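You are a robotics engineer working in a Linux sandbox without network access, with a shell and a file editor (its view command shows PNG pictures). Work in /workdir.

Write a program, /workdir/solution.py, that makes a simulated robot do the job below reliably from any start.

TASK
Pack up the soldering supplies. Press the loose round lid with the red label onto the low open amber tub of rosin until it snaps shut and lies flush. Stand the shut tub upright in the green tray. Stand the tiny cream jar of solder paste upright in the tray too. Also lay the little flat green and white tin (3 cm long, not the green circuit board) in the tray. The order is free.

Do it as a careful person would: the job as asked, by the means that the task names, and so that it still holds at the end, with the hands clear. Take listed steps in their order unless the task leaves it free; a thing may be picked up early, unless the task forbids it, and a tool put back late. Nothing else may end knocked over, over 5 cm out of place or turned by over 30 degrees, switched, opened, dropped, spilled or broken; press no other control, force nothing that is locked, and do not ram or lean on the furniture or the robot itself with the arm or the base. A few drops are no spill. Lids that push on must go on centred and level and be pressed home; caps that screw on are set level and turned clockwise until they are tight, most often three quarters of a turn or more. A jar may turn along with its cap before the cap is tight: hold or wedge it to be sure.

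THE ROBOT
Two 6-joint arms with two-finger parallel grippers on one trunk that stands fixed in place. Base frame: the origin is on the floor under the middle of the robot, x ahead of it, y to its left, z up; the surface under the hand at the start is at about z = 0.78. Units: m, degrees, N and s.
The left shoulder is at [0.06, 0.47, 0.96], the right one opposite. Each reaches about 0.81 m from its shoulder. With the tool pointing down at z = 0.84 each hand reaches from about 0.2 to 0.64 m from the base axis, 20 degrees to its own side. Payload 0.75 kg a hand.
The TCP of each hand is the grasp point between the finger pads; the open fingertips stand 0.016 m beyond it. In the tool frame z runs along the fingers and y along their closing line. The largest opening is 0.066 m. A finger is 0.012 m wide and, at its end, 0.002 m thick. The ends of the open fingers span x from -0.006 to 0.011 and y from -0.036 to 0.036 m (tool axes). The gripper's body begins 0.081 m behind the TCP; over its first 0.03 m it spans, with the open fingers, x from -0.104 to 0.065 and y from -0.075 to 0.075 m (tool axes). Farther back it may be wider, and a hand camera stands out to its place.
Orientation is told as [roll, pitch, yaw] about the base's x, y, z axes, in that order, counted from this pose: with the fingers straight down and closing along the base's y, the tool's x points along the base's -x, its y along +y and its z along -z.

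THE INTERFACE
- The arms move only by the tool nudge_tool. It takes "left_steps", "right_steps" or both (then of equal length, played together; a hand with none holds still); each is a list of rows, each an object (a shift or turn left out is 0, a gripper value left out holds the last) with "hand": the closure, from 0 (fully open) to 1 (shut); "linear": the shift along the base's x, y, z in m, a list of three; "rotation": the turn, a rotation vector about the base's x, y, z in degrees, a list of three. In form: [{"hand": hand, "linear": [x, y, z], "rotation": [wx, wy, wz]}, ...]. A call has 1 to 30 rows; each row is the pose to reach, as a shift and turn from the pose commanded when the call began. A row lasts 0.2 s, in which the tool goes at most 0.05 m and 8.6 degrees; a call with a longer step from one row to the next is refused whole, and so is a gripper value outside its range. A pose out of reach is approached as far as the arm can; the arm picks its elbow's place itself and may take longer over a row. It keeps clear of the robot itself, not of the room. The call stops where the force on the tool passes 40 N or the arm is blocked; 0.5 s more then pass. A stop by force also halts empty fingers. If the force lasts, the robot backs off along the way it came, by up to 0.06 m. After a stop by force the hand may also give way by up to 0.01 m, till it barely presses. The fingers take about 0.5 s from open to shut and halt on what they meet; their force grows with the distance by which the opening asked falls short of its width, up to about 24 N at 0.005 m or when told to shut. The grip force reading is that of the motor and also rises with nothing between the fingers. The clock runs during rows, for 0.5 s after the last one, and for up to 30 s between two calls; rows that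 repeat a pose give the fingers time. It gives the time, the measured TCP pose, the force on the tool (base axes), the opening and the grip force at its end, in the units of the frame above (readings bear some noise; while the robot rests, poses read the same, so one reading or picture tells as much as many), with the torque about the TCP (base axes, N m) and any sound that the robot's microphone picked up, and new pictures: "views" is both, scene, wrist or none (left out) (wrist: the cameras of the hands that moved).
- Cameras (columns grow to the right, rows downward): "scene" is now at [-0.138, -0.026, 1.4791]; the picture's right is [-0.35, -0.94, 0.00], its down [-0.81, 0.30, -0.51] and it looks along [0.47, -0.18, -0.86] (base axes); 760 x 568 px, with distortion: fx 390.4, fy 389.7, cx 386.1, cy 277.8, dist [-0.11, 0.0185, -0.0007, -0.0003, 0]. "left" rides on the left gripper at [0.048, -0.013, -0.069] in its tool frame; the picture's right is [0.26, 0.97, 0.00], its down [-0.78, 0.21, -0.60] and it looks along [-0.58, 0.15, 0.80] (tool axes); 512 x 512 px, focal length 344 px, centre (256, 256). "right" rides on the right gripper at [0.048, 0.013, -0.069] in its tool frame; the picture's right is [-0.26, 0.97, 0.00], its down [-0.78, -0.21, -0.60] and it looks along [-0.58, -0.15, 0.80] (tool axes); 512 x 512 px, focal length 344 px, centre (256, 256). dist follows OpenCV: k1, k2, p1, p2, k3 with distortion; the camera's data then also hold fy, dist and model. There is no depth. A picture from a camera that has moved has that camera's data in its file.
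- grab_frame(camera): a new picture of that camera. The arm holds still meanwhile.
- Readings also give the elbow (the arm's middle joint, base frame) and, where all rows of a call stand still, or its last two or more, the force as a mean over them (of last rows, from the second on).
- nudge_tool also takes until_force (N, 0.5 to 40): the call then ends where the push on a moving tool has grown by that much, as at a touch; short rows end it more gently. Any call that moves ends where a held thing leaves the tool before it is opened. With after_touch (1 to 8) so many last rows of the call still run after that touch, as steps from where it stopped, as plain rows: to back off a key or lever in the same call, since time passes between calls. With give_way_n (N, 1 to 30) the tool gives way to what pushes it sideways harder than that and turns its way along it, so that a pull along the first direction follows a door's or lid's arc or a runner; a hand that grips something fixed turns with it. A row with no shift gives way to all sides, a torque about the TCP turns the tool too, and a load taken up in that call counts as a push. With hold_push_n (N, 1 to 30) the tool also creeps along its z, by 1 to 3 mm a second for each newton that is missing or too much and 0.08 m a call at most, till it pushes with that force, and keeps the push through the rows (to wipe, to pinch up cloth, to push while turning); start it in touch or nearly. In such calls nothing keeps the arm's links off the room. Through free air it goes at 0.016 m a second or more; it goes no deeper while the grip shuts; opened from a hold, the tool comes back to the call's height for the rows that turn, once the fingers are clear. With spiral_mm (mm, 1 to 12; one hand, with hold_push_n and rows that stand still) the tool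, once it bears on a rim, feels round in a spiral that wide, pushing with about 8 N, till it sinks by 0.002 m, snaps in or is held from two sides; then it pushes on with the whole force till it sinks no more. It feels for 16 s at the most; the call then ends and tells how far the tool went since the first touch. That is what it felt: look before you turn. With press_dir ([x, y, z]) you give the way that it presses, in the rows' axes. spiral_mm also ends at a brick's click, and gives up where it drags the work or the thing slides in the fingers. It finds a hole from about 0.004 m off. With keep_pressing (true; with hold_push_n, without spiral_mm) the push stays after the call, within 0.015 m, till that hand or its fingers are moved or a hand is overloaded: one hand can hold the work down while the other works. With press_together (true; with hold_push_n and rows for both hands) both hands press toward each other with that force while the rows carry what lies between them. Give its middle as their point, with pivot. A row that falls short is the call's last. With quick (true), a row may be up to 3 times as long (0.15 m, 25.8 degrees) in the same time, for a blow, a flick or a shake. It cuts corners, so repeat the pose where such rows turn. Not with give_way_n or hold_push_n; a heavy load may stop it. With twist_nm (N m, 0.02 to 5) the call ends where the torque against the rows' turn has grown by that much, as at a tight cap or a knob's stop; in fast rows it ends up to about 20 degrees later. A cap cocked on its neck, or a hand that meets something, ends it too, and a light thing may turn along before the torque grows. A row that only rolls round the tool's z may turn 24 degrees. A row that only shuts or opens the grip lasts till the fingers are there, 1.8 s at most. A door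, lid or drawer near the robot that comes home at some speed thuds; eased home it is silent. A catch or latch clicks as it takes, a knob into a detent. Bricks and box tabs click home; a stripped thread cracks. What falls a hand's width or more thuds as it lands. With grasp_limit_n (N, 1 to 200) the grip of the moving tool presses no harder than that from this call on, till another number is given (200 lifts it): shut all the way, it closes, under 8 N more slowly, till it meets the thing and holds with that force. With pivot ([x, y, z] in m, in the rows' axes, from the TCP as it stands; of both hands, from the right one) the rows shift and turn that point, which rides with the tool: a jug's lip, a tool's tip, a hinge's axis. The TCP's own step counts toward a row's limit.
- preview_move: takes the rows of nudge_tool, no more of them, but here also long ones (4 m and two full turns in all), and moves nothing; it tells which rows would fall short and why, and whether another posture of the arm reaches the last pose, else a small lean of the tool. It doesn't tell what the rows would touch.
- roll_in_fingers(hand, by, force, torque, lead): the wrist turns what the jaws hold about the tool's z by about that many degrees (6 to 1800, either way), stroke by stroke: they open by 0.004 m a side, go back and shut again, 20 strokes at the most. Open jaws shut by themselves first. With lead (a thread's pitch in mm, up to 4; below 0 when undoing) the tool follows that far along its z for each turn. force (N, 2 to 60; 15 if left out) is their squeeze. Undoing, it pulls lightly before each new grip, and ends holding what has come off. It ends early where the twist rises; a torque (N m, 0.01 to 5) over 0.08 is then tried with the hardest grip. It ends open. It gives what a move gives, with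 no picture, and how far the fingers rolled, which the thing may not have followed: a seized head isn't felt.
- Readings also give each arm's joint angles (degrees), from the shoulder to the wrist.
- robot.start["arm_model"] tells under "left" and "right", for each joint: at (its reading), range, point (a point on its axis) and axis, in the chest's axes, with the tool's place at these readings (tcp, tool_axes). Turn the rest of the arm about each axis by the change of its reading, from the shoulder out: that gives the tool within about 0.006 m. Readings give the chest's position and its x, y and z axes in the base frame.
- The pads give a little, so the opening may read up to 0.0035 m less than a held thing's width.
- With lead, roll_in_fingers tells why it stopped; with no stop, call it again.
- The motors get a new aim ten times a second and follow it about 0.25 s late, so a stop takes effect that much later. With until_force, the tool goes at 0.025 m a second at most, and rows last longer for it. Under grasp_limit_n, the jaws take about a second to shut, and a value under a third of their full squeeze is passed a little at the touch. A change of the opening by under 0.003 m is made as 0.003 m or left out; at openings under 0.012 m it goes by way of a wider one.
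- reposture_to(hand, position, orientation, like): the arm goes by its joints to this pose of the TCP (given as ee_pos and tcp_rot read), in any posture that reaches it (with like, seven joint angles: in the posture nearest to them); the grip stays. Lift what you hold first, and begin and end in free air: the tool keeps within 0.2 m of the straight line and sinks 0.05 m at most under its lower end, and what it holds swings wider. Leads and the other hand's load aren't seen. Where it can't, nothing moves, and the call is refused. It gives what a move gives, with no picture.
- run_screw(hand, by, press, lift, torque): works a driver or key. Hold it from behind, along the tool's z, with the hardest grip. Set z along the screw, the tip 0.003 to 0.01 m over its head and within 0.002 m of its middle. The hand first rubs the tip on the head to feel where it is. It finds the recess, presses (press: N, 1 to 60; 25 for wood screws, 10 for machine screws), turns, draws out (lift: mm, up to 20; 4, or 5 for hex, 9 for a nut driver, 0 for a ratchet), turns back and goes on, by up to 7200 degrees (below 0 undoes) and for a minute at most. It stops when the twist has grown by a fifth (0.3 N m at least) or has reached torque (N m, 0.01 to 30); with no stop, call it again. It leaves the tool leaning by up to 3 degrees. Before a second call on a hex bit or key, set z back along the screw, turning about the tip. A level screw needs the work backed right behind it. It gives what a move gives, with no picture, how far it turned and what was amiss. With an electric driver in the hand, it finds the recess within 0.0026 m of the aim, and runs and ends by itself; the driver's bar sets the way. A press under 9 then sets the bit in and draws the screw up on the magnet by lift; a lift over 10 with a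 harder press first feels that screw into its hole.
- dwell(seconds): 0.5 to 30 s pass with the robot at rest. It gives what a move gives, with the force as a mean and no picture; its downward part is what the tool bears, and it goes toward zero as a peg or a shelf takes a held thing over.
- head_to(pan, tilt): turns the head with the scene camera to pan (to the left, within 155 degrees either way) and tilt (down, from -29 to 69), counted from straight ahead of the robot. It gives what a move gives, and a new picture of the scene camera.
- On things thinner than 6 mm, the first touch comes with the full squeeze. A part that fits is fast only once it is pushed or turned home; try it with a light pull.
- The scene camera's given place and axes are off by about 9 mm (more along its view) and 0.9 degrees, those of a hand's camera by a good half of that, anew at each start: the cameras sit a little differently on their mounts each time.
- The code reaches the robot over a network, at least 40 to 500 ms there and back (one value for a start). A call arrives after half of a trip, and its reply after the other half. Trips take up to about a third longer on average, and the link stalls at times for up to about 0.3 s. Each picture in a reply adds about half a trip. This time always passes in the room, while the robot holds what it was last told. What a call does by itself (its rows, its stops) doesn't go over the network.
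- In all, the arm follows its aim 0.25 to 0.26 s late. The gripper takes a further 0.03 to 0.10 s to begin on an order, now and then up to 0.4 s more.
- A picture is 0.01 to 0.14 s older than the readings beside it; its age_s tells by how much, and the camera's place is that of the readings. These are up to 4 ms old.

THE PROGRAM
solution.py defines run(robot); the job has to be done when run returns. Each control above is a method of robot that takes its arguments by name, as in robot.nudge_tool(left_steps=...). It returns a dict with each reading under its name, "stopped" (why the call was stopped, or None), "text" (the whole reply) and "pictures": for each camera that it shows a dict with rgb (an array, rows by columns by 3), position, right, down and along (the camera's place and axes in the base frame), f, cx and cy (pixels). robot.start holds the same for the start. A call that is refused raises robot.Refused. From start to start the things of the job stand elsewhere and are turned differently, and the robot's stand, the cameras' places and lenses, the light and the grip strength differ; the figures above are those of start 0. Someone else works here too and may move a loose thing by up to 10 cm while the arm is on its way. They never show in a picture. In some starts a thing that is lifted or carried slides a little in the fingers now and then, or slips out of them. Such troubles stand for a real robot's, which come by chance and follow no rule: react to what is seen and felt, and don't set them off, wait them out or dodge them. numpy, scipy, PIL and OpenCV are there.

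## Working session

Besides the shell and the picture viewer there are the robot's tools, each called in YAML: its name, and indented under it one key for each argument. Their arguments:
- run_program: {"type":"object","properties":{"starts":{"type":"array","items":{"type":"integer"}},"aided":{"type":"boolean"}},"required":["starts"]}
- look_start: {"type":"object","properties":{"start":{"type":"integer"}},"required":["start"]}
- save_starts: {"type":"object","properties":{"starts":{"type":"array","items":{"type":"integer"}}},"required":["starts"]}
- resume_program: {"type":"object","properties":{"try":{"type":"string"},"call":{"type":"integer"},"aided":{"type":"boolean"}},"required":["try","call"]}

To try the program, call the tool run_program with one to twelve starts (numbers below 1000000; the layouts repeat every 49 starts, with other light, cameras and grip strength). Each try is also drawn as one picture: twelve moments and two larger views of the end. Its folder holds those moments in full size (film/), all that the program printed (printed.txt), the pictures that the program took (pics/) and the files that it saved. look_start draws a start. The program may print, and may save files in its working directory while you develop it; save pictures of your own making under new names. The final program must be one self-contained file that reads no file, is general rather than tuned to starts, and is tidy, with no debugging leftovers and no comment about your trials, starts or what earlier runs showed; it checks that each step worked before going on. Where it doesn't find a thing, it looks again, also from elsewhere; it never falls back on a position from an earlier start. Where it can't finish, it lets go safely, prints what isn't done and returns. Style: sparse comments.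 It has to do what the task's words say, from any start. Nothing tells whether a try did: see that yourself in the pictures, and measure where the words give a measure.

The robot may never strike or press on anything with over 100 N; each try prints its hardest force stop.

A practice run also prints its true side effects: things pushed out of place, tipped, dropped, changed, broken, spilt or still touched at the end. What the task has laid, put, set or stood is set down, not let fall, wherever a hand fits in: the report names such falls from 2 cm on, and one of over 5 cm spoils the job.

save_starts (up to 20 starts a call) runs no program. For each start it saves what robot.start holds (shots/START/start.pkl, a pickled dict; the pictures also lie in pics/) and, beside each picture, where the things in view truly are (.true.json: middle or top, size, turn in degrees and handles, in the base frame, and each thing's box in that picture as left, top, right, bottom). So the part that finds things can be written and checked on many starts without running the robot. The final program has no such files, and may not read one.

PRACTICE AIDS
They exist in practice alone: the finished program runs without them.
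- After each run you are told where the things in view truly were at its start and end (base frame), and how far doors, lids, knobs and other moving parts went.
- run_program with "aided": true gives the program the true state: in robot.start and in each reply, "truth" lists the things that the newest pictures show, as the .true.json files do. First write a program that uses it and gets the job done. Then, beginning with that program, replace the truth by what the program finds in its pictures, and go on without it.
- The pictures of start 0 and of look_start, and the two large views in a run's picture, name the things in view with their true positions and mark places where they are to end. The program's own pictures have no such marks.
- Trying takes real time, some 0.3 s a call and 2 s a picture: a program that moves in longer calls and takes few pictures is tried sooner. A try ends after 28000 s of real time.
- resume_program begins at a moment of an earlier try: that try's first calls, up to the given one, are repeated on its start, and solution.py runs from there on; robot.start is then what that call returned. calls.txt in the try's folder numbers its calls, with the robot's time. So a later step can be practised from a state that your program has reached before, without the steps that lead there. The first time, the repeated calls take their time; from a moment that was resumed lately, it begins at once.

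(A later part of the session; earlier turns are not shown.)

```bash
cd /workdir && cat build.sh && wc -l src/*.py dev/*.py && cat src/a_geometry.py src/b_view.py
```

```text
#!/bin/bash
cd /workdir; if [ "$1" = dev ]; then cat src/[a-z]_*.py > solution.py; else cat src/[a-y]_*.py > solution.py; fi; python3 -m py_compile solution.py && rm -rf __pycache__
  109 src/a_geometry.py
  163 src/b_view.py
  151 src/c_arm.py
  106 src/d_calib.py
   92 src/e_find.py
  121 src/f_bench.py
  236 src/g_job.py
   97 src/z_dev.py
   44 dev/calib_proto.py
   15 dev/chk.py
   12 dev/chk2.py
   12 dev/crop.py
   23 dev/dims.py
   41 dev/fing.py
   20 dev/fric.py
   28 dev/fric2.py
   28 dev/fric3.py
   15 dev/jplot.py
   35 dev/kin.py
   25 dev/lib.py
    9 dev/mont.py
   71 dev/sfm.py
    8 dev/sfm2.py
   33 dev/sfm3.py
    6 dev/show.py
   20 dev/stats.py
   12 dev/t1.py
   27 dev/t2.py
   12 dev/t3.py
   20 dev/t4.py
   11 dev/tile.py
   46 dev/z_collect.py
   59 dev/z_head.py
   73 dev/z_lid.py
    8 dev/z_run1.py
 1788 total
"""Shuts the rosin tub and packs it, the paste jar and the wick tin into the green tray."""
import collections
import itertools

import cv2
import numpy as np
from scipy.ndimage import gaussian_filter1d, map_coordinates
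from scipy.spatial.transform import Rotation

UP = np.array([0.0, 0.0, 1.0])
DOWN = np.diag([-1.0, 1.0, -1.0])
JOINTS = [0, 1, 3, 4, 5, 6]
DEG = np.pi / 180


class Trouble(Exception):
    """A step did not work out."""


def turn(vector):
    return Rotation.from_rotvec(vector).as_matrix()


def turn_of(matrix):
    return Rotation.from_matrix(matrix).as_rotvec()


def tidy(matrix):
    return Rotation.from_matrix(matrix).as_matrix()


def wrap(angle, period=2 * np.pi):
    return (angle + period / 2) % period - period / 2


def dist(a, b):
    return float(np.hypot(a[0] - b[0], a[1] - b[1]))


def at(xy, z):
    return np.array([xy[0], xy[1], z], float)


def disc(diameter):
    return diameter, diameter, diameter / 2


def outline(shape, z=0.0):
    """Points round a shape (length, width, corner radius)."""
    length, width, corner = shape
    angles = (np.arange(72) + 0.5) * 5 * DEG
    arc = np.c_[np.cos(angles), np.sin(angles)]
    return np.c_[corner * arc + np.sign(arc) * [length / 2 - corner, width / 2 - corner], np.full(72, z)]


def beyond(shape, points):
    """How far points lie outside a shape, seen from above."""
    length, width, corner = shape
    d = np.abs(points[..., :2]) - [length / 2 - corner, width / 2 - corner]
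    return np.linalg.norm(np.maximum(d, 0), axis=-1) + np.minimum(d.max(-1), 0) - corner


def jacobian(function, x, step=1e-6):
    value = function(x)
    return value, np.stack([(function(x + step * e) - value) / step for e in np.eye(len(x))], -1)


class Chain:
    """Kinematics of one arm."""

    def __init__(self, start, side):
        model = start["arm_model"][side]
        chest = np.round(start["chest position"], 3)
        self.q0 = np.array(model["at"])[JOINTS] * DEG
        self.limits = np.array(model["range"])[JOINTS] * DEG
        axes = np.array(model["axis"])[JOINTS]
        self.axes = axes / np.linalg.norm(axes, axis=1)[:, None]
        self.points = np.array(model["point"])[JOINTS] + chest
        self.p0 = np.array(model["tcp"]) + chest
        self.R0 = tidy(np.array(model["tool_axes"]).T)
        self.shoulder = self.points[1]
        self.hand_length = np.linalg.norm(self.p0 - self.points[4])

    def frames(self, q):
        R, t, axes, points = np.eye(3), np.zeros(3), [], []
        for axis, point, r in zip(self.axes, self.points, turn(self.axes * (q - self.q0)[:, None])):
            axes.append(R @ axis)
            points.append(R @ point + t)
            t, R = R @ (point - r @ point) + t, R @ r
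        return R @ self.p0 + t, R @ self.R0, np.array(axes), np.array(points)

    def forward(self, q):
        return self.frames(q)[:2]

    def jacobian(self, q):
        p, _, axes, points = self.frames(q)
        return np.vstack([np.cross(axes, p - points).T, axes.T])

    def inverse(self, p, R, q):
        q = np.array(q, float)
        for _ in range(60):
            here, facing = self.forward(q)
            error = np.r_[p - here, turn_of(R @ facing.T)]
            if np.abs(error).max() < 1e-6:
                return q
            J = self.jacobian(q)
            step = np.linalg.solve(J.T @ J + 1e-6 * np.eye(6), J.T @ error)
            q += step * min(1, 0.3 / np.abs(step).max())
        raise Trouble("a pose is out of reach")


FINGERTIPS = np.array([0.0033, 0.0, 0.0152])
OPEN = 0.066
WOOD = np.array([120.0, 101.0, 84.0])


def finger_shape(sign, gap, margin=0.0, heights=(0.0, 0.06)):
    """Corners of one finger in the tool frame."""
    return np.array([[x, sign * (gap / 2 + y), FINGERTIPS[2] - h + margin] for h in heights
                     for x in (-0.002 - 0.36 * h - margin, 0.0086 + 0.25 * h + margin)
                     for y in (-margin, 0.002 + 0.5 * h + margin)])


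class View:
    """A picture of a hand's camera, with its pose and with colour maps that do not depend on the light."""

    def __init__(self, picture, table, pose, mount, gap=OPEN):
        self.rgb = np.asarray(picture["rgb"])
        self.c, self.R = pose
        self.focal = picture["f"]
        self.centre = np.array([picture["cx"], picture["cy"]]) - 0.5
        self.table = table
        self.clear = np.ones(self.rgb.shape[:2], np.uint8)
        self.clear[int(0.8 * len(self.clear)):] = 0
        for sign in (-1, 1):
            self.hide(self.pixels((finger_shape(sign, gap, 0.0015, (0.0, 0.055)) - mount[0]) @ mount[1]))
        self.balance()

    @staticmethod
    def stated_pose(picture):
        axes = np.array([picture["right"], picture["down"], picture["along"]]).T
        return np.array(picture["position"], float), tidy(axes)

    def hide(self, pixels):
        cv2.fillConvexPoly(self.clear, cv2.convexHull(np.clip(pixels, -9999, 9999).astype(np.int32)), 0)

    def pixels(self, local):
        return local[..., :2] / np.maximum(local[..., 2:], 1e-3) * self.focal + self.centre

    def project(self, points):
        return self.pixels((points - self.c) @ self.R)

    @staticmethod
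    def sample(image, pixels, order=1):
        return map_coordinates(image, [pixels[..., 1], pixels[..., 0]], order=order, mode="constant")

    def sees(self, points):
        return self.sample(self.clear, self.project(points), 0) > 0

    def sharpness(self, points):
        """Grows with the number of pixels that a level patch at these points fills."""
        rays = self.c - points
        return np.maximum(rays[..., 2], 0) / np.linalg.norm(rays, axis=-1) ** 3

    def balance(self):
        plan = Plan((0.38, 0.0), 0.3, 0.004, self.table)
        pixels = plan.of(self, self.rgb)[plan.of(self, self.clear) > 0].astype(float) + 1
        rg, gb = np.log(pixels[:, 0] / pixels[:, 1]), np.log(pixels[:, 1] / pixels[:, 2])
        wood = (rg > 0.05) & (rg < 0.4) & (gb > 0.03) & (gb < 0.5)
        gain = WOOD / np.median(pixels[wood], 0) if wood.sum() > 60 else np.ones(3)
        r, g, b = np.moveaxis(cv2.GaussianBlur(self.rgb * gain, (0, 0), 0.6).astype(np.float32) + 4, -1, 0)
        self.light = (r + g + b) / np.float32(WOOD.sum() + 12)
        self.warm = (r - g) / (r + g)
        self.yellow = (g - b) / (g + b)
        self.tints = np.dstack(tints(self.light, self.warm, self.yellow))

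    def colour(self, name):
        """How much each pixel has of a colour."""
        def above(values, low, high):
            return np.clip((values - low) / (high - low), 0, 1)

        if name == "red":
            return above(self.warm - 0.3 * self.yellow, 0.12, 0.5)
        if name == "amber":
            return above(self.yellow, 0.15, 0.45) * above(self.warm, -0.06, 0.0) * above(-self.warm, -0.35, -0.25)
        if name == "green":
            return above(-self.warm, -0.02, 0.16) * above(self.yellow, -0.08, -0.02)
        if name == "deep green":
            return above(-self.warm, 0.0, 0.45)
        if name == "bright":
            return 1.5 * np.log(self.light) - 3 * self.warm
        return above(-np.abs(self.warm - 0.085), -0.075, -0.05) * above(
            -np.abs(self.yellow - 0.09), -0.13, -0.08) * above(self.light, 0.25, 0.4)


def tints(light, warm, yellow):
    return np.log(light), 4 * warm, 4 * yellow


class Plan:
    """A square grid on a level plane, onto which pictures are drawn as seen from above."""

    def __init__(self, centre, half, cell, z):
        self.cell = cell
        self.corner = np.array(centre[:2]) - half
        steps = np.arange(round(2 * half / cell) + 1) * cell
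        x, y = np.meshgrid(self.corner[0] + steps, self.corner[1] + steps)
        self.points = np.dstack([x, y, np.full_like(x, z)])
        self.view = self.pixels = None

    def of(self, view, image):
        if view is not self.view:
            self.view, self.pixels = view, np.clip(view.project(self.points), -9, 9999).astype(np.float32)
        return cv2.remap(image, self.pixels, None, cv2.INTER_LINEAR)

    def blend(self, views, images):
        """The mean of the views' images, the sharper ones counting more, and where any of them shows the plane."""
        weights = [(self.of(view, view.clear) * view.sharpness(self.points))[..., None] for view in views]
        total = sum(weight * np.atleast_3d(self.of(*pair)) for weight, pair in zip(weights, zip(views, images)))
        return (total / (sum(weights) + 1e-9)).astype(np.float32), sum(weights)[..., 0] > 0

    def place(self, cells):
        return self.corner + np.asarray(cells) * self.cell


def outline_edges(view, image, points, reach, count=90):
    """Looks across the outline of the projected points for the edge where the image falls off."""
    pixels = view.project(points)
    hull = cv2.convexHull(pixels.astype(np.float32), returnPoints=False).ravel()
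    following = np.roll(hull, -1)
    sides = pixels[following] - pixels[hull]
    lengths = np.linalg.norm(sides, axis=1) + 1e-9
    ends = np.cumsum(lengths)
    along = (np.arange(count) + 0.5) / count * ends[-1]
    side = np.searchsorted(ends, along)
    share = (1 - (ends[side] - along) / lengths[side])[:, None]
    first, second = hull[side], following[side]
    spots = pixels[first] + share * sides[side]
    normals = sides[side][:, ::-1] * [1, -1] / lengths[side][:, None]
    normals *= np.sign(((spots - spots.mean(0)) * normals).sum())
    scale = view.focal / np.linalg.norm(points.mean(0) - view.c)
    offsets = np.arange(-1, 1.001, 0.025) * max(3.0, reach * scale)
    probes = spots[:, None] + offsets[:, None] * normals[:, None]
    step = offsets[1] - offsets[0]
    fall = -gaussian_filter1d(view.sample(image, probes), max(1.0, 1 / step), order=1, mode="nearest") / step
    visible = view.sample(view.clear, probes, 0).all(1)
    found = spots + offsets[fall.argmax(1), None] * normals
    good = visible & (fall.max(1) > 0.03)

    def misses(moved):
        pixels = view.project(moved)
        return (((1 - share) * pixels[first] + share * pixels[second] - found) * normals).sum(1)[good]

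    return misses, visible.sum(), visible.mean()


def fit_outline(view, colour, points, x, spread, reaches):
    """Fits x so that points(x) have the outline of a patch of that colour.

    Gives x, the share of the visible outline that agrees, and the share that is visible.
    """
    start, x, prior = np.array(x, float), np.array(x, float), 1 / np.array(spread) ** 2
    image = view.colour(colour)
    for reach in reaches:
        misses, count, visible = outline_edges(view, image, points(x), reach)
        for _ in range(4):
            r, J = jacobian(lambda y: misses(points(y)), x)
            if len(r) < 12:
                return start, 0.0, visible
            weights = 1 / (1 + (r / max(0.5, 1.5 * np.median(np.abs(r)))) ** 2)
            x -= np.linalg.solve((J.T * weights) @ J + np.diag(prior), (J.T * weights) @ r + prior * (x - start))
    return x, (np.abs(misses(points(x))) < 1.5).sum() / count, visible
```

```bash
cd /workdir && cat src/c_arm.py src/d_calib.py
```

```text
# How far each joint's aim has to lead before friction lets it move.
SLACK = np.array([0.14, 1.2, 0.5, 0.15, 0.28, 0.25]) * DEG


def facing(heading, tilt=0.0, bank=0.0):
    """The tool pointing down, its camera looking along the heading, its fingers leaning that way by tilt."""
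    return turn(UP * heading) @ turn([0, -tilt, 0]) @ turn([bank, 0, 0]) @ DOWN


class Arm:
    """Moves one arm by its readings, making up for friction and for the offsets of its joints."""

    def __init__(self, robot, side):
        self.robot, self.side = robot, side
        self.sign = 1 if side == "left" else -1
        self.stated = Chain(robot.start, side)
        self.true = Chain(robot.start, side)
        c, R = View.stated_pose(robot.start["pictures"][side])
        self.stated_mount = (self.stated.R0.T @ (c - self.stated.p0), self.stated.R0.T @ R)
        self.mount = self.stated_mount
        self.bias, self.slack = np.zeros(3), np.zeros(6)
        self.load, self.heard = None, ""
        self.read(robot.start)

    def read(self, reply):
        self.reply = reply
        p = np.array(reply[self.side + "_ee_pos"])
        R = Rotation.from_euler("xyz", reply[self.side + "_tcp_rot"], degrees=True).as_matrix() @ DOWN
        picture = (reply.get("pictures") or {}).get(self.side)
        if picture:
            c, camera = View.stated_pose(picture)
            R = camera @ self.stated_mount[1].T
            self.bias = c - R @ self.stated_mount[0] - p
        self.q = self.stated.inverse(p + self.bias, R, np.array(reply[self.side + "_joint angles"])[JOINTS] * DEG)
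        self.p, self.R = self.true.forward(self.q)
        self.gap = reply[self.side + "_finger_gap"]
        self.heard += str(reply.get("heard") or "")

    def send(self, aims, hand=None, **options):
        """Plays joint aims as rows; tells why the call was stopped, if it was."""
        p0, R0 = self.stated.forward(self.q + self.slack)
        rows = []
        for aim in aims:
            p, R = self.stated.forward(aim)
            rows.append({"linear": (p - p0).tolist(), "rotation": (turn_of(R @ R0.T) / DEG).tolist()})
            if hand is not None:
                rows[-1]["hand"] = float(hand)
        before = self.q
        self.read(self.robot.nudge_tool(**{self.side + "_steps": rows}, **options))
        moved = self.q - before
        slack = np.zeros(6) if self.reply["stopped"] else aims[-1] - self.q
        sliding = np.clip(np.abs(moved) / (0.4 * DEG) - 0.2, 0, 1)
        self.slack = np.clip(slack + sliding * (np.sign(moved) * SLACK - slack), -1.5 * SLACK, 1.5 * SLACK)
        if self.load and self.gap < self.load.kind.body[1] - 0.012:
            name, self.load = self.load.name, None
            raise Trouble(f"the {name} has left the fingers")
        return self.reply["stopped"]

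    def hold(self, rows=1, hand=None, **options):
        return self.send([self.q + self.slack] * rows, hand, **options)

    def set_gap(self, gap, **options):
        self.hold(2, np.clip(1 - gap / OPEN, 0, 1), **options)

    def path(self, poses):
        """Joint aims that lead through the poses by as much as friction holds each joint back."""
        q, slack, aims = self.q, self.slack, []
        for p, R in poses:
            ahead = self.true.inverse(p, R, q)
            change = np.clip((ahead - q) / (0.1 * DEG) * SLACK, -2 * SLACK, 2 * SLACK)
            q, slack = ahead, np.clip(slack + change, -SLACK, SLACK)
            aims.append(q + slack)
        return aims

    def line(self, p, R, step):
        """Poses on the straight way to a pose, closer together towards both ends."""
        shift, twist = p - self.p, turn_of(R @ self.R.T)
        length = max(np.linalg.norm(shift), np.linalg.norm(twist) * 0.25)
        steps = np.zeros(0)
        while steps.sum() < length + 1e-9:
            rows = np.arange(len(steps) + 1)
            steps = np.minimum(step, np.minimum(0.005 * (rows + 1), 0.002 * 1.6 ** rows[::-1]))
        return [(self.p + share * shift, turn(share * twist) @ self.R) for share in steps.cumsum() / steps.sum()]

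    def move(self, p, R=None, step=0.022):
        R = self.R if R is None else R
        stops = 0
        while stops < 3:
            aims = self.path(self.line(p, R, step))
            if self.send(aims[:30]):
                stops, step = stops + 1, step / 2
            elif len(aims) <= 30:
                return
        raise Trouble(f"the {self.side} arm is held up")

    def trim(self, p, R):
        """One small correction; the stiff shoulder rests where the other joints can do it."""
        error, J = np.r_[p - self.p, turn_of(R @ self.R.T)], self.true.jacobian(self.q)
        change = np.linalg.solve(J, error)
        if abs(change[1]) < 0.35 * DEG:
            weights, others = np.array([1, 1, 1, 0.04, 0.04, 0.04]), [0, 2, 3, 4, 5]
            change[1] = 0
            change[others] = np.linalg.lstsq(J[:, others] * weights[:, None], error * weights, rcond=None)[0]
        way = np.sign(change) * (np.abs(change) > np.array([0.025, 0.05, 0.04, 0.12, 0.07, 0.3]) * DEG)
        slack = np.where(way != 0, way * np.maximum(way * self.slack, 0.8 * SLACK),
                         np.clip(self.slack, -0.5 * SLACK, 0.5 * SLACK))
        return self.send([self.q + np.clip(0.9 * change * np.abs(way), -2 * DEG, 2 * DEG) + slack])

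    def error(self, p, R):
        """How far the tool is from p: along its heading, along its closing line, and up."""
        across = R[:, 1]
        return np.array([np.cross(across, UP), across, UP]) @ (self.p - p)

    def settle(self, p, R, tolerance, tries=12):
        for _ in range(tries):
            if np.all(np.abs(self.error(p, R)) <= tolerance) and np.linalg.norm(turn_of(R @ self.R.T)) < 1.2 * DEG:
                return True
            self.trim(p, R)
        return bool(np.all(np.abs(self.error(p, R)) <= tolerance))

    def go(self, p, R, tolerance=0.003, step=0.022):
        self.move(p, R, step)
        return self.settle(p, R, tolerance)

    def rise(self, z):
        if self.p[2] < z - 0.003:
            self.go(at(self.p, z), self.R, step=0.005 if z - self.p[2] < 0.06 else 0.012)

    def view(self, table):
        self.hold(views="wrist")
        pose = self.p + self.R @ self.mount[0], self.R @ self.mount[1]
        return View(self.reply["pictures"][self.side], table, pose, self.mount, self.gap)

    def carried(self):
        """The load, which is kept in the tool's frame, in the base frame."""
        return Thing(self.load.name, self.p + self.R @ self.load.p, self.R @ self.load.R)

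    def carry(self, thing):
        self.load = Thing(thing.name, self.R.T @ (thing.p - self.p), self.R.T @ thing.R)

    def distance(self, xy):
        return dist(xy, self.true.shoulder)

    def outward(self, xy):
        return np.arctan2(xy[1] - self.true.shoulder[1], xy[0] - self.true.shoulder[0])

    def stretch(self, p, R):
        """The distance from the shoulder to the wrist."""
        return np.linalg.norm(p - self.true.hand_length * R[:, 2] - self.true.shoulder)


Shot = collections.namedtuple("Shot", "arm q view")


def grain(view):
    """Marks of the wood grain: their rays from the camera, descriptors and places on the table."""
    ray = view.R @ [0, -0.2, 1]
    plan = Plan(view.c + ray * (view.table - view.c[2]) / ray[2], 0.19, 0.0007, view.table)
    wood = (cv2.blur(view.colour("wood"), (5, 5)) > 0.6).astype(np.uint8) & view.clear
    wood = cv2.erode(cv2.morphologyEx(wood, cv2.MORPH_CLOSE, np.ones((5, 5))), np.ones((11, 11)), borderValue=0)
    image = plan.of(view, np.clip(view.light * 110, 0, 255).astype(np.uint8))
    marks, descriptors = cv2.SIFT_create(1200, contrastThreshold=0.008).detectAndCompute(image, plan.of(view, wood))
    places = plan.place(np.reshape([mark.pt for mark in marks], (-1, 2)))
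    local = (np.c_[places, np.full(len(places), view.table)] - view.c) @ view.R
    return local / local[:, 2:], descriptors, places


def shared_grain(first, second):
    if min(len(first[0]), len(second[0])) < 30:
        return None
    pairs = np.array([(a.queryIdx, a.trainIdx) for a, b in cv2.BFMatcher().knnMatch(first[1], second[1], k=2)
                      if a.distance < 0.8 * b.distance and dist(first[2][a.queryIdx], second[2][a.trainIdx]) < 0.12])
    if len(pairs) < 20:
        return None
    _, agree = cv2.findHomography(first[2][pairs[:, 0]], second[2][pairs[:, 1]], cv2.RANSAC, 0.0009)
    if agree is None or agree.sum() < 20:
        return None
    pairs = np.random.default_rng(0).permutation(pairs[agree.ravel() > 0])[:60]
    return first[0][pairs[:, 0]], second[0][pairs[:, 1]]


def fit_arms(arms, shots, table):
    """Finds the joints' offsets, the cameras' mounts and the table's height under which all shots agree."""
    marks = [grain(shot.view) for shot in shots]
    links = [(i, j, shared_grain(marks[i], marks[j])) for i, j in itertools.combinations(range(len(shots)), 2)]
    links = [link for link in links if link[2]]
    linked = [shots[k].arm for k in {k for link in links for k in link[:2]}]
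    if any(linked.count(arm) < 5 for arm in arms):
        return None

    def mount(arm, y):
        return arm.stated_mount[0] + y[9:12], turn(y[6:9]) @ arm.stated_mount[1]

    def misses(x):
        cameras, out = [], []
        for shot in shots:
            y = x[12 * arms.index(shot.arm):]
            (p, R), (c, camera) = shot.arm.stated.forward(shot.q + y[:6]), mount(shot.arm, y)
            cameras.append((p + R @ c, R @ camera))
        for i, j, (a, b) in links:
            rays = a @ cameras[i][1].T
            points = cameras[i][0] + rays * (table + x[-1] - cameras[i][0][2]) / rays[:, 2:]
            local = (points - cameras[j][0]) @ cameras[j][1]
            out.append((local[:, :2] / local[:, 2:] - b[:, :2]).ravel())
        return np.concatenate(out) * shots[0].view.focal

    prior = 60 / np.array(([0.02, 0.004, 0.004, 0.04, 0.04, 0.04] + [0.008] * 3 + [0.004] * 3) * 2 + [0.002]) ** 2
    x = np.zeros(25)
    for _ in range(10):
        r, J = jacobian(misses, x)
        weights = 4 / (1 + (r / max(0.7, 3 * np.median(np.abs(r)))) ** 2)
        x -= np.linalg.solve((J.T * weights) @ J + np.diag(prior), (J.T * weights) @ r + prior * x)
    if np.median(np.abs(misses(x))) > 0.8:
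        return None
    for k, arm in enumerate(arms):
        y = x[12 * k:]
        c, camera = mount(arm, y)
        shift, twist = fit_fingers([shot.view for shot in shots if shot.arm is arm], c, camera)
        arm.true.q0 = arm.stated.q0 - y[:6]
        arm.true.p0, arm.true.R0 = arm.stated.p0 + arm.stated.R0 @ shift, arm.stated.R0 @ twist
        arm.mount = twist.T @ (c - shift), twist.T @ camera
        arm.p, arm.R = arm.true.forward(arm.q)
    return table + x[-1]


def fit_fingers(views, c, camera):
    """Where the open fingertips are seen to be, as a shift and a turn of the tool frame."""
    view = views[0]
    image = np.median([np.log(v.light * (1 + v.warm) ** 2) for v in views], 0)
    lines = []
    for sign in (-1, 1):
        corner = np.array([-0.00175, sign * 0.03283, 0.0152])
        lines += [(sign, corner, corner + [0.0105, 0, 0]),
                  (sign, corner, corner + 0.035 * np.array([-0.359, sign * 0.099, -1]))]

    def spots(x):
        share = np.linspace(0.15, 0.85, 14)[:, None]
        points = np.array([a + share * (b - a) for _, a, b in lines]) @ turn(UP * x[3]).T + x[:3]
        return view.pixels((points - c) @ camera)

    x, prior = np.zeros(4), 1 / np.array([0.001, 0.001, 0.001, 0.02]) ** 2
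    for reach in (14, 8, 3):
        pixels = spots(x)
        normals = (pixels[:, -1] - pixels[:, 0])[:, ::-1] * [1, -1]
        normals *= -(np.sign(normals[:, 0]) * [line[0] for line in lines] / np.linalg.norm(normals, axis=1))[:, None]
        offsets = np.arange(-reach, reach, 0.1)
        profiles = view.sample(image, pixels[:, :, None] + offsets[:, None] * normals[:, None, None])
        found = offsets[gaussian_filter1d(profiles, 7, order=1, mode="nearest").argmax(-1)]
        for _ in range(4):
            r, J = jacobian(lambda y: (((spots(y) - pixels) * normals[:, None]).sum(-1) - found).ravel(), x)
            weights = 1 / (1 + (r / max(0.5, np.median(np.abs(r)))) ** 2)
            x -= np.linalg.solve((J.T * weights) @ J + np.diag(prior), (J.T * weights) @ r + prior * x)
    if np.median(np.abs(r)) > 0.7:
        x[:] = 0
    return x[:3], turn(UP * x[3])
```

```bash
cd /workdir && cat src/e_find.py src/f_bench.py
```

```text
class Kind:
    """What a thing looks like: its body, the patches of its top as (shape, light, warm, yellow), and its best edge."""

    def __init__(self, body, height, cell, margin, patches, colour, edge, reach):
        self.body, self.height, self.cell, self.patches = body, height, cell, patches
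        self.window = np.array(patches[0][0]) + [2 * margin, 2 * margin, margin]
        self.colour, self.edge, self.reach = colour, edge, reach
        self.round = body[0] == body[1]

    def likeness(self, image, yaw, ground):
        """How well the top, turned by yaw on a ground of that colour, matches the image around each cell."""
        def cover(shape):
            return np.clip(0.5 - beyond(shape, points) / self.cell, 0, 1)[..., None]

        half = np.ceil(np.hypot(*self.window[:2]) / 2 / self.cell) * self.cell
        points = Plan((0, 0), half, self.cell, 0).points @ turn(UP * yaw)
        top = np.array(tints(*ground))
        for shape, *colour in self.patches:
            top = top + cover(shape) * (tints(*colour) - top)
        weight = cover(self.window) / cover(self.window).sum()
        top -= (weight * top).sum((0, 1))
        shared = sum(cv2.filter2D(image[..., k], -1, (weight * top)[..., k]) for k in range(3))
        spread = cv2.filter2D((image ** 2).sum(-1), -1, weight) - (cv2.filter2D(image, -1, weight) ** 2).sum(-1)
        contrast = (weight * top ** 2).sum()
        return shared / np.sqrt(contrast * (np.maximum(spread, 0) + 0.2 * contrast))

    def candidates(self, views, centre, half, ground):
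        plan = Plan(centre, half, self.cell, centre[2] + self.height)
        image, seen = plan.blend(views, [view.tints for view in views])
        image[~seen] = tints(*ground)
        image = cv2.GaussianBlur(image, (0, 0), 0.7)
        yaws = [0.0] if self.round else np.arange(12) * 15 * DEG
        scores = np.array([self.likeness(image, yaw, ground) for yaw in yaws])
        best = scores.max(0)
        for _ in range(4):
            cell = np.unravel_index(best.argmax(), best.shape)
            yield best[cell], at(plan.points[cell], centre[2]), yaws[scores[:, cell[0], cell[1]].argmax()]
            best[np.linalg.norm(plan.points - plan.points[cell], axis=-1) < self.body[1] / 2] = -9


BARE, TRAY_GREEN = (1.0, 0.085, 0.09), (0.9, -0.22, 0.07)
LID_TOP = [(disc(0.061), 1.2, 0.13, 0.37), (disc(0.048), 1.6, 0.09, 0.2), (disc(0.038), 1.3, 0.52, -0.05),
           (disc(0.026), 1.7, 0.26, -0.02)]
TIN_FACE, TRAY = (0.0278, 0.0202, 0.002), (0.19, 0.1, 0.004)
TRAY_FLOOR, TRAY_WALL = 0.004, 0.003
KINDS = {
    "lid": Kind(disc(0.063), 0.008, 0.002, 0.0, LID_TOP, "red", outline(disc(0.038), 0.008), 0.005),
    "shut tub": Kind(disc(0.063), 0.024, 0.002, 0.0, LID_TOP, "red", outline(disc(0.038), 0.024), 0.005),
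    "tub": Kind(disc(0.058), 0.0214, 0.002, 0.012, [(disc(0.061), 1.15, 0.15, 0.36)],
                "amber", np.vstack([outline(disc(0.0584), 0.0214), outline(disc(0.0546))]), 0.01),
    "jar": Kind(disc(0.033), 0.031, 0.001, 0.003,
                [(disc(0.031), 1.7, 0.05, 0.08), (disc(0.023), 2.05, 0.05, 0.13),
                 (disc(0.0205), 1.4, 0.1, 0.15), (disc(0.0185), 2.05, 0.05, 0.13), (disc(0.008), 1.75, 0.05, 0.13)],
                "bright", outline(disc(0.0183), 0.031), 0.0015),
    "tin": Kind((0.029, 0.021, 0.002), 0.0062, 0.001, 0.0,
                [((0.031, 0.023, 0.002), 1.5, 0.0, 0.03), (TIN_FACE, 1.1, -0.42, 0.22),
                 (disc(0.0195), 1.7, -0.17, 0.1), (disc(0.0175), 1.1, -0.42, 0.22), (disc(0.0115), 1.8, -0.02, 0.01)],
                "deep green", outline(TIN_FACE, 0.0062), 0.002),
    "tray": Kind(TRAY, 0.026, 0.004, 0.018, [((0.194, 0.104, 0.004), *TRAY_GREEN)],
                 "green", np.vstack([outline(TRAY, 0.026), outline(TRAY)]), 0.015),
}


class Thing:
    """A thing of the job, by the middle of its foot and its axes."""

    def __init__(self, name, p, R):
        self.name, self.kind, self.p, self.R = name, KINDS[name], p, R
        self.yaw = np.arctan2(R[1, 0], R[0, 0])
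        self.lean = np.arccos(min(1.0, R[2, 2]))
        self.top = p[2] + self.kind.height

    def hull(self, margin=0.0):
        shape = np.array(self.kind.body) + [2 * margin, 2 * margin, margin]
        return np.vstack([outline(shape, -margin), outline(shape, self.kind.height + margin)]) @ self.R.T + self.p

    def outside(self, points):
        return beyond(self.kind.body, (points - self.p) @ turn(UP * self.yaw))

    def measured(self, view, free=False):
        """The pose near this one that the view shows, and how well it fits; a pose that is not free only slides."""
        def axes(x):
            return turn([x[4], x[5], 0]) @ turn(UP * x[3]) @ self.R

        kind, fixed = self.kind, 1e-7
        spread = [0.01, 0.01, 0.01 if free else fixed, fixed if kind.round else 0.3] + [0.2 if free else fixed] * 2
        reaches = [kind.reach, max(0.001, kind.reach / 2), max(0.001, kind.reach / 4), 0.001]
        x, agree, visible = fit_outline(view, kind.colour, lambda y: kind.edge @ axes(y).T + y[:3],
                                        np.r_[self.p, 0, 0, 0], spread, reaches)
        return Thing(self.name, x[:3], axes(x)), agree * (visible > 0.3)


# Poses to look from, for the left arm: x, y, height; turn from straight out, tilt and bank in degrees.
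SURVEY = [(0.26, 0.15, 0.22, 50, -5, 0), (0.36, 0.17, 0.16, -35, 0, 0), (0.42, 0.13, 0.13, 5, 25, 0),
          (0.33, 0.05, 0.17, 30, 10, 15), (0.30, 0.12, 0.12, 0, -10, -12), (0.24, 0.10, 0.2, -15, 0, 0),
          (0.33, 0.24, 0.14, 20, -10, 0)]
OVERVIEW = [(0.36, 0.28, 0.24, -10, -15, 0), (0.40, 0.14, 0.2, 10, -10, 0), (0.25, 0.11, 0.2, 10, -10, 0)]


class Bench:
    """Knows where the things are, and looks for them."""

    def __init__(self, robot):
        self.arms = [Arm(robot, side) for side in ("left", "right")]
        self.table = 0.78
        self.names = ["jar", "tin", "lid", "tub"]
        self.things = {}
        self.overview = []

    def nearest(self, xy):
        return min(self.arms, key=lambda arm: arm.distance(xy))

    def park(self, arm):
        p = np.array([0.33, arm.sign * 0.42, self.table + 0.22])
        if np.linalg.norm(arm.p - p) > 0.03:
            arm.rise(self.table + 0.09)
            arm.move(p, facing(arm.outward(p)))

    def use(self, arm):
        self.park(self.arms[arm is self.arms[0]])
        arm.rise(self.table + 0.08)

    def tour(self, poses, shift=0.0):
        shots = []
        for arm in self.arms:
            self.use(arm)
            for x, y, height, yaw, tilt, bank in poses:
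                p = np.array([x + shift, arm.sign * (y + shift), self.table + height])
                arm.move(p, facing(arm.outward(p) + arm.sign * yaw * DEG, tilt * DEG, arm.sign * bank * DEG))
                view = arm.view(self.table)
                shots.append(Shot(arm, arm.q, view))
        return shots

    def calibrate(self):
        shots = []
        for shift in (0.0, 0.03, 0.06):
            shots += self.tour(SURVEY, shift)
            table = fit_arms(self.arms, shots, self.table)
            if table:
                self.table = table
                return
        raise Trouble("the hands' cameras do not show enough of the table")

    def in_tray(self, p):
        return "tray" in self.things and self.things["tray"].outside(p) < -0.008

    def ground(self, p):
        return self.table + TRAY_FLOOR * self.in_tray(p)

    def find(self, name, views, centre, half):
        """Searches the views for a thing and measures it; it stands level unless they clearly show otherwise."""
        kind = KINDS[name]
        inside = name != "tray" and half < 0.2 and self.in_tray(centre)
        centre = at(centre, self.table + TRAY_FLOOR * inside)
        for likeness, p, yaw in kind.candidates(views, centre, half, TRAY_GREEN if inside else BARE):
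            if likeness < (0.6 if name == "jar" else 0.45):
                break
            guess = Thing(name, p if name == "tray" else at(p, self.ground(p)), turn(UP * yaw))
            edge = kind.edge @ guess.R.T + guess.p
            for view in sorted(views, key=lambda v: -v.sharpness(p) * v.sees(edge).mean() ** 6)[:3]:
                thing, agree = guess.measured(view)
                other, better = thing.measured(view, free=name != "tray")
                if better > agree + 0.2 and (abs(other.p[2] - thing.p[2]) > 0.003 or other.lean > 6 * DEG):
                    thing, agree = other, better
                if agree > 0.65:
                    return thing
        return None

    def note(self, thing):
        if thing.name == "tray":
            known = self.things.get("tray")
            way = known.yaw if known else self.nearest(thing.p).outward(thing.p)
            thing = Thing("tray", thing.p, turn(UP * (way + wrap(thing.yaw - way, np.pi))))
        self.things[thing.name] = thing
        return thing

    def look_at(self, arm, name, half=0.12):
        thing = self.find(name, [arm.view(self.table)], self.things[name].p, half)
        if not thing:
            raise Trouble(f"the {name} is not where it was")
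        return self.note(thing)

    def look_in_tray(self):
        """Measures the tray and gives the names of the things in it."""
        tray = self.things["tray"]
        arm = self.nearest(tray.p)
        self.use(arm)
        views = []
        for yaw in (-0.5, 0.5):
            R = facing(arm.outward(tray.p) + yaw, -8 * DEG)
            arm.move(at(tray.p, self.table + 0.17) + 0.035 * R[:, 0], R)
            views.append(arm.view(self.table))
        tray = self.note(self.find("tray", views, tray.p, 0.2) or tray)
        found = [self.find(name, views, tray.p, 0.12) for name in self.names]
        return [self.note(thing).name for thing in found if thing and self.in_tray(thing.p)]

    def look_over(self):
        """Finds all things anew, from more places where one is missing."""
        missing = ["tray"] + self.names
        for poses in (OVERVIEW, SURVEY):
            self.overview = [shot.view for shot in self.tour(poses)]
            for name in list(missing):
                thing = self.find(name, self.overview, np.array([0.42, -0.04]), 0.34)
                if thing:
                    missing.remove(self.note(thing).name)
            if "tray" not in missing and (missing or any(self.in_tray(self.things[n].p) for n in self.names)):
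                missing = [name for name in missing if name not in self.look_in_tray()]
            if not missing:
                break
        for name in missing:
            self.things.pop(name, None)
```

```bash
cd /workdir && cat src/g_job.py
```

```text
GRIP_HEIGHT = {"lid": 0.0015, "tin": 0.001, "tub": 0.006, "shut tub": 0.008, "jar": 0.012}
SLOTS = {"jar": -0.063, "tin": -0.018, "shut tub": 0.046}
EASY_REACH = 0.545
HAND_BODY = np.array([[x, y, z] for x, z, half in ((0.04, -0.052, 0.035), (0.065, -0.081, 0.075))
                      for y in np.linspace(-half, half, 7)])


def hand_points(gap):
    heights = (0.0, 0.008, 0.016, 0.024, 0.034, 0.046)
    corners = np.vstack([finger_shape(sign, gap, 0.0, heights) for sign in (-1, 1)]).reshape(-1, 2, 2, 3)
    return np.vstack([corners.reshape(-1, 3), corners.mean(1).reshape(-1, 3), HAND_BODY])


class Job(Bench):
    """Moves the things."""

    def room(self, points, name, p):
        """How far the points stay from all things but the named one, which stands at p."""
        gaps = [1.0]
        for thing in self.things.values():
            if thing.name != name and {thing.name, name} != {"lid", "tub"} or dist(thing.p, p) > 0.03:
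                outside = thing.outside(points)
                if thing.name == "tray" and self.in_tray(p):
                    outside = -outside - TRAY_WALL
                if thing.name != name:
                    gaps.append(np.maximum(outside, points[:, 2] - thing.top).min())
        return min(gaps)

    def cost(self, arm, p, R, points, name, place):
        askew = abs(wrap(np.arctan2(-R[1, 0], -R[0, 0]) - arm.outward(p)))
        cramped = max(0, 0.009 - self.room(points @ R.T + p, name, place))
        return 400 * max(0, arm.stretch(p, R) - EASY_REACH) + 3 * askew + 50 * (askew > 2) + 2000 * cramped

    def grasp_for(self, arm, thing):
        """The best pose of the tool to take the thing with, and the opening."""
        options = []
        headings = np.arange(4) * 90 * DEG + thing.yaw
        if thing.kind.round:
            headings = arm.outward(thing.p) + (np.arange(-9, 10) * 10 + self.swerve) * DEG
        for k, heading in enumerate(headings):
            gap = min(OPEN, thing.kind.body[1 - k % 2] + 0.014)
            for tilt in np.array([0, 8, 16, 23, 30]) * DEG:
                R = facing(heading, tilt)
                p = self.grip_place(thing, R)
                options.append((self.cost(arm, p, R, hand_points(gap), thing.name, thing.p) + 15 * tilt, R, gap))
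        return min(options, key=lambda option: option[0])[1:]

    @staticmethod
    def grip_place(thing, R):
        return thing.p + UP * (GRIP_HEIGHT[thing.name] + 0.0052 * abs(R[2, 0])) - R @ FINGERTIPS

    def over(self, thing, R, height):
        """The tool drawn back along its fingers until their tips are that high over the thing."""
        depth = thing.kind.height - GRIP_HEIGHT[thing.name] + 0.03 * np.sin(thing.lean)
        return self.grip_place(thing, R) + R[:, 2] * (depth + height) / R[2, 2]

    def pick(self, arm, name):
        self.use(arm)
        arm.set_gap(OPEN)
        thing, before = self.things[name], None
        for _ in range(4):
            R, gap = self.grasp_for(arm, thing)
            arm.move(self.over(thing, R, 0.065), R)
            before, thing = thing, self.look_at(arm, name)
            if dist(before.p, thing.p) < 0.015:
                break
        R, gap = self.grasp_for(arm, thing)
        arm.set_gap(gap)
        arm.move(self.over(thing, R, 0.04), R)
        arm.go(self.over(thing, R, 0.012), R, step=0.008)
        before, thing = thing, self.look_at(arm, name, 0.05)
        if dist(before.p, thing.p) > 0.01:
            raise Trouble(f"the {name} has moved")
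        across = 0.0004 if gap - thing.kind.body[1] < 0.005 else 0.001
        arm.go(self.over(thing, R, 0.004), R, [0.0012, across, 0.0015], 0.004)
        p = self.grip_place(thing, R)
        arm.move(p, R, 0.003)
        arm.settle(p, R, [0.0015, 0.002, 0.0008], 5)
        if arm.p[2] > p[2] + 0.002:
            raise Trouble(f"a finger has come down on the {name}")
        arm.hold(2, hand=1.0)
        if not -0.006 < arm.gap - thing.kind.body[1] < 0.01:
            self.let_go(arm, gap)
            raise Trouble(f"the fingers have missed the {name}")
        centred = thing.p - arm.R[:, 1] * (arm.R[:, 1] @ (thing.p - arm.p))
        arm.carry(Thing(name, centred, thing.R))

    def let_go(self, arm, gap):
        arm.load = None
        arm.set_gap(min(OPEN, gap))

    def look_past_load(self, arm):
        """A view with the load blanked out, after measuring how it sits in the fingers."""
        view = arm.view(self.table)
        held = arm.carried()
        seen, agree = held.measured(view, free=True)
        if agree > 0.8 and np.linalg.norm(seen.p - held.p) < 0.012:
            arm.carry(seen)
        view.hide(view.project(arm.carried().hull(0.001)))
        return view

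    def ferry(self, arm, p, R):
        """Brings the load over the tool's place p, just clear of all things on the way."""
        held = arm.carried()
        way = np.linspace(held.p, p + R @ arm.load.p, 40)
        tops = [thing.top for thing in self.things.values()
                if thing.name != held.name and thing.outside(way).min() < held.kind.body[0] / 2 + 0.02]
        z = max(tops + [self.table + 0.006, held.p[2] - 0.012]) + 0.012 + arm.p[2] - held.p[2]
        arm.rise(z)
        arm.go(at(p, z), R, step=0.012)

    def place_for(self, arm, spots):
        """The best of the spots (place, drawback) for the load: the tool's pose there and the opening to let go."""
        held = arm.carried()
        level = turn(np.cross(held.R[:, 2], UP) * (held.lean > 4 * DEG)) @ arm.R
        gap = min(OPEN, arm.gap + 0.012)
        points = np.vstack([hand_points(gap), arm.load.hull()[:72:3]])
        options = []
        for angle in np.arange(24) * 15 * DEG:
            R = turn(UP * angle) @ level
            for place, drawback in spots:
                p = place - R @ arm.load.p
                options.append((self.cost(arm, p, R, points, held.name, place) + drawback, p, R, place))
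        _, p, R, place = min(options, key=lambda option: option[0])
        if self.room(points @ R.T + p, held.name, place) < -0.001:
            raise Trouble(f"there is no room for the {held.name}")
        return p, R, gap

    def set_down(self, arm, p, R, gap):
        arm.go(p + 0.006 * UP, R, 0.002, 0.005)
        arm.move(p - 0.001 * UP, R, 0.003)
        arm.settle(p - 0.001 * UP, R, [0.004, 0.004, 0.0015], 2)
        if arm.p[2] > p[2] + 0.008:
            raise Trouble(f"the {arm.load.name} has come down on something")
        held = arm.carried()
        thing = self.note(Thing(held.name, at(held.p, self.ground(held.p)), turn(UP * held.yaw)))
        self.let_go(arm, gap)
        arm.rise(self.over(thing, arm.R, 0.015)[2])
        arm.move(self.over(thing, arm.R, 0.03), arm.R, 0.008)
        return self.look_at(arm, thing.name, 0.05)

    def table_spots(self, name):
        """Bare places on the table, with how badly the two arms reach them."""
        plan = Plan((0.35, 0.0), 0.2, 0.002, self.table)
        wood = plan.blend(self.overview, [view.colour("wood") for view in self.overview])[0]
        bare = cv2.GaussianBlur(wood, (0, 0), 3) > 0.5
        for p, radius in self.vacated:
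            bare |= np.linalg.norm(plan.points - p, axis=-1) < radius
        space = cv2.distanceTransform(bare.astype(np.uint8), cv2.DIST_L2, 5) * plan.cell
        radius = KINDS[name].body[0] / 2
        spots = [(p, 300 * max(arm.distance(p) for arm in self.arms) + 1000 * max(0, radius + 0.016 - free))
                 for p, free in zip(plan.points[::4, ::4].reshape(-1, 3), space[::4, ::4].ravel())
                 if free > radius + 0.004 and self.room(p[None], name, p) > radius + 0.008 and not self.in_tray(p)]
        if not spots:
            raise Trouble(f"there is no room on the table for the {name}")
        return sorted(spots, key=lambda spot: spot[1])[:60]

    def hand_over(self, name):
        """Moves a thing to where both arms reach it."""
        arm = self.nearest(self.things[name].p)
        self.pick(arm, name)
        self.put_on_table(arm)

    def put_on_table(self, arm):
        p, R, gap = self.place_for(arm, self.table_spots(arm.load.name))
        self.ferry(arm, p, R)
        self.set_down(arm, p, R, gap)

    def tray_spots(self, name):
        tray = self.things["tray"]
        return [(tray.p + tray.R @ [SLOTS[name] + x, y, TRAY_FLOOR], 300 * np.hypot(x, y))
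                for x in np.arange(-20, 21) * 0.006 for y in (-0.02, -0.008, 0.0, 0.008, 0.02)
                if abs(SLOTS[name] + x) < 0.075]

    def pack(self, name):
        arm = self.nearest(self.things["tray"].p)
        p = self.things[name].p
        if arm.distance(p) > max(0.615, self.nearest(p).distance(p) + 0.01):
            self.hand_over(name)
        self.pick(arm, name)
        p, R, gap = self.place_for(arm, self.tray_spots(name))
        self.ferry(arm, p, R)
        self.set_down(arm, p, R, gap)

    def seat_lid(self, arm):
        """Lowers the held lid onto the tub until its skirt goes over the rim."""
        R = turn(UP * (arm.outward(self.things["tub"].p) - arm.outward(arm.p))) @ arm.R
        for attempt in range(10):
            tub = self.things["tub"]
            aside = -0.015 * R[:, 0] * [1, 1, 0] - 0.02 * arm.sign * R[:, 1]
            self.ferry(arm, at(tub.p, tub.top) + aside - R @ arm.load.p, R)
            tub, agree = tub.measured(self.look_past_load(arm))
            if agree < 0.7:
                raise Trouble("the tub is not where it was")
            self.note(tub)
            R = turn(np.cross(R @ arm.load.R[:, 2], UP)) @ R
            p = at(tub.p, tub.top) - R @ arm.load.p
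            arm.move(p + 0.008 * UP, R, 0.008)
            arm.go(p + 0.003 * UP, R, [0.0005, 0.0005, 0.0012], 0.003)
            arm.move(p - 0.007 * UP, R, 0.002)
            arm.hold(2)
            if arm.carried().p[2] < tub.top - 0.0028:
                return
        raise Trouble("the lid does not go onto the tub")

    def press(self, arm, depths):
        """Pushes down harder and harder until the snap is heard; the arm gives by about a millimetre a newton."""
        p, R, q = arm.p, arm.R, arm.q
        for depth in depths:
            if "snap" in arm.heard:
                break
            aim = arm.true.inverse(p - depth * UP, R, q)
            if arm.send(list(np.linspace(arm.q + arm.slack, aim + np.sign(aim - q) * SLACK, 4)[1:])):
                break
        arm.move(arm.p + 0.0005 * UP, R)
        return "snap" in arm.heard

    def shut(self):
        if max(arm.distance(self.things["tub"].p) for arm in self.arms) > 0.565:
            self.hand_over("tub")
        arm = self.nearest(self.things["lid"].p)
        self.pick(arm, "lid")
        arm.heard = ""
        self.seat_lid(arm)
        snapped = self.press(arm, (0.005, 0.009, 0.013))
        lid = self.note(arm.carried())
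        self.let_go(arm, OPEN)
        arm.rise(self.over(lid, arm.R, 0.015)[2])
        if not snapped:
            raise Trouble("the lid has not snapped shut")
        self.names = ["jar", "tin", "shut tub"]
        del self.things["lid"], self.things["tub"]
        self.note(Thing("shut tub", at(lid.p, self.table), np.eye(3)))
        self.look_at(arm, "shut tub", 0.05)
```

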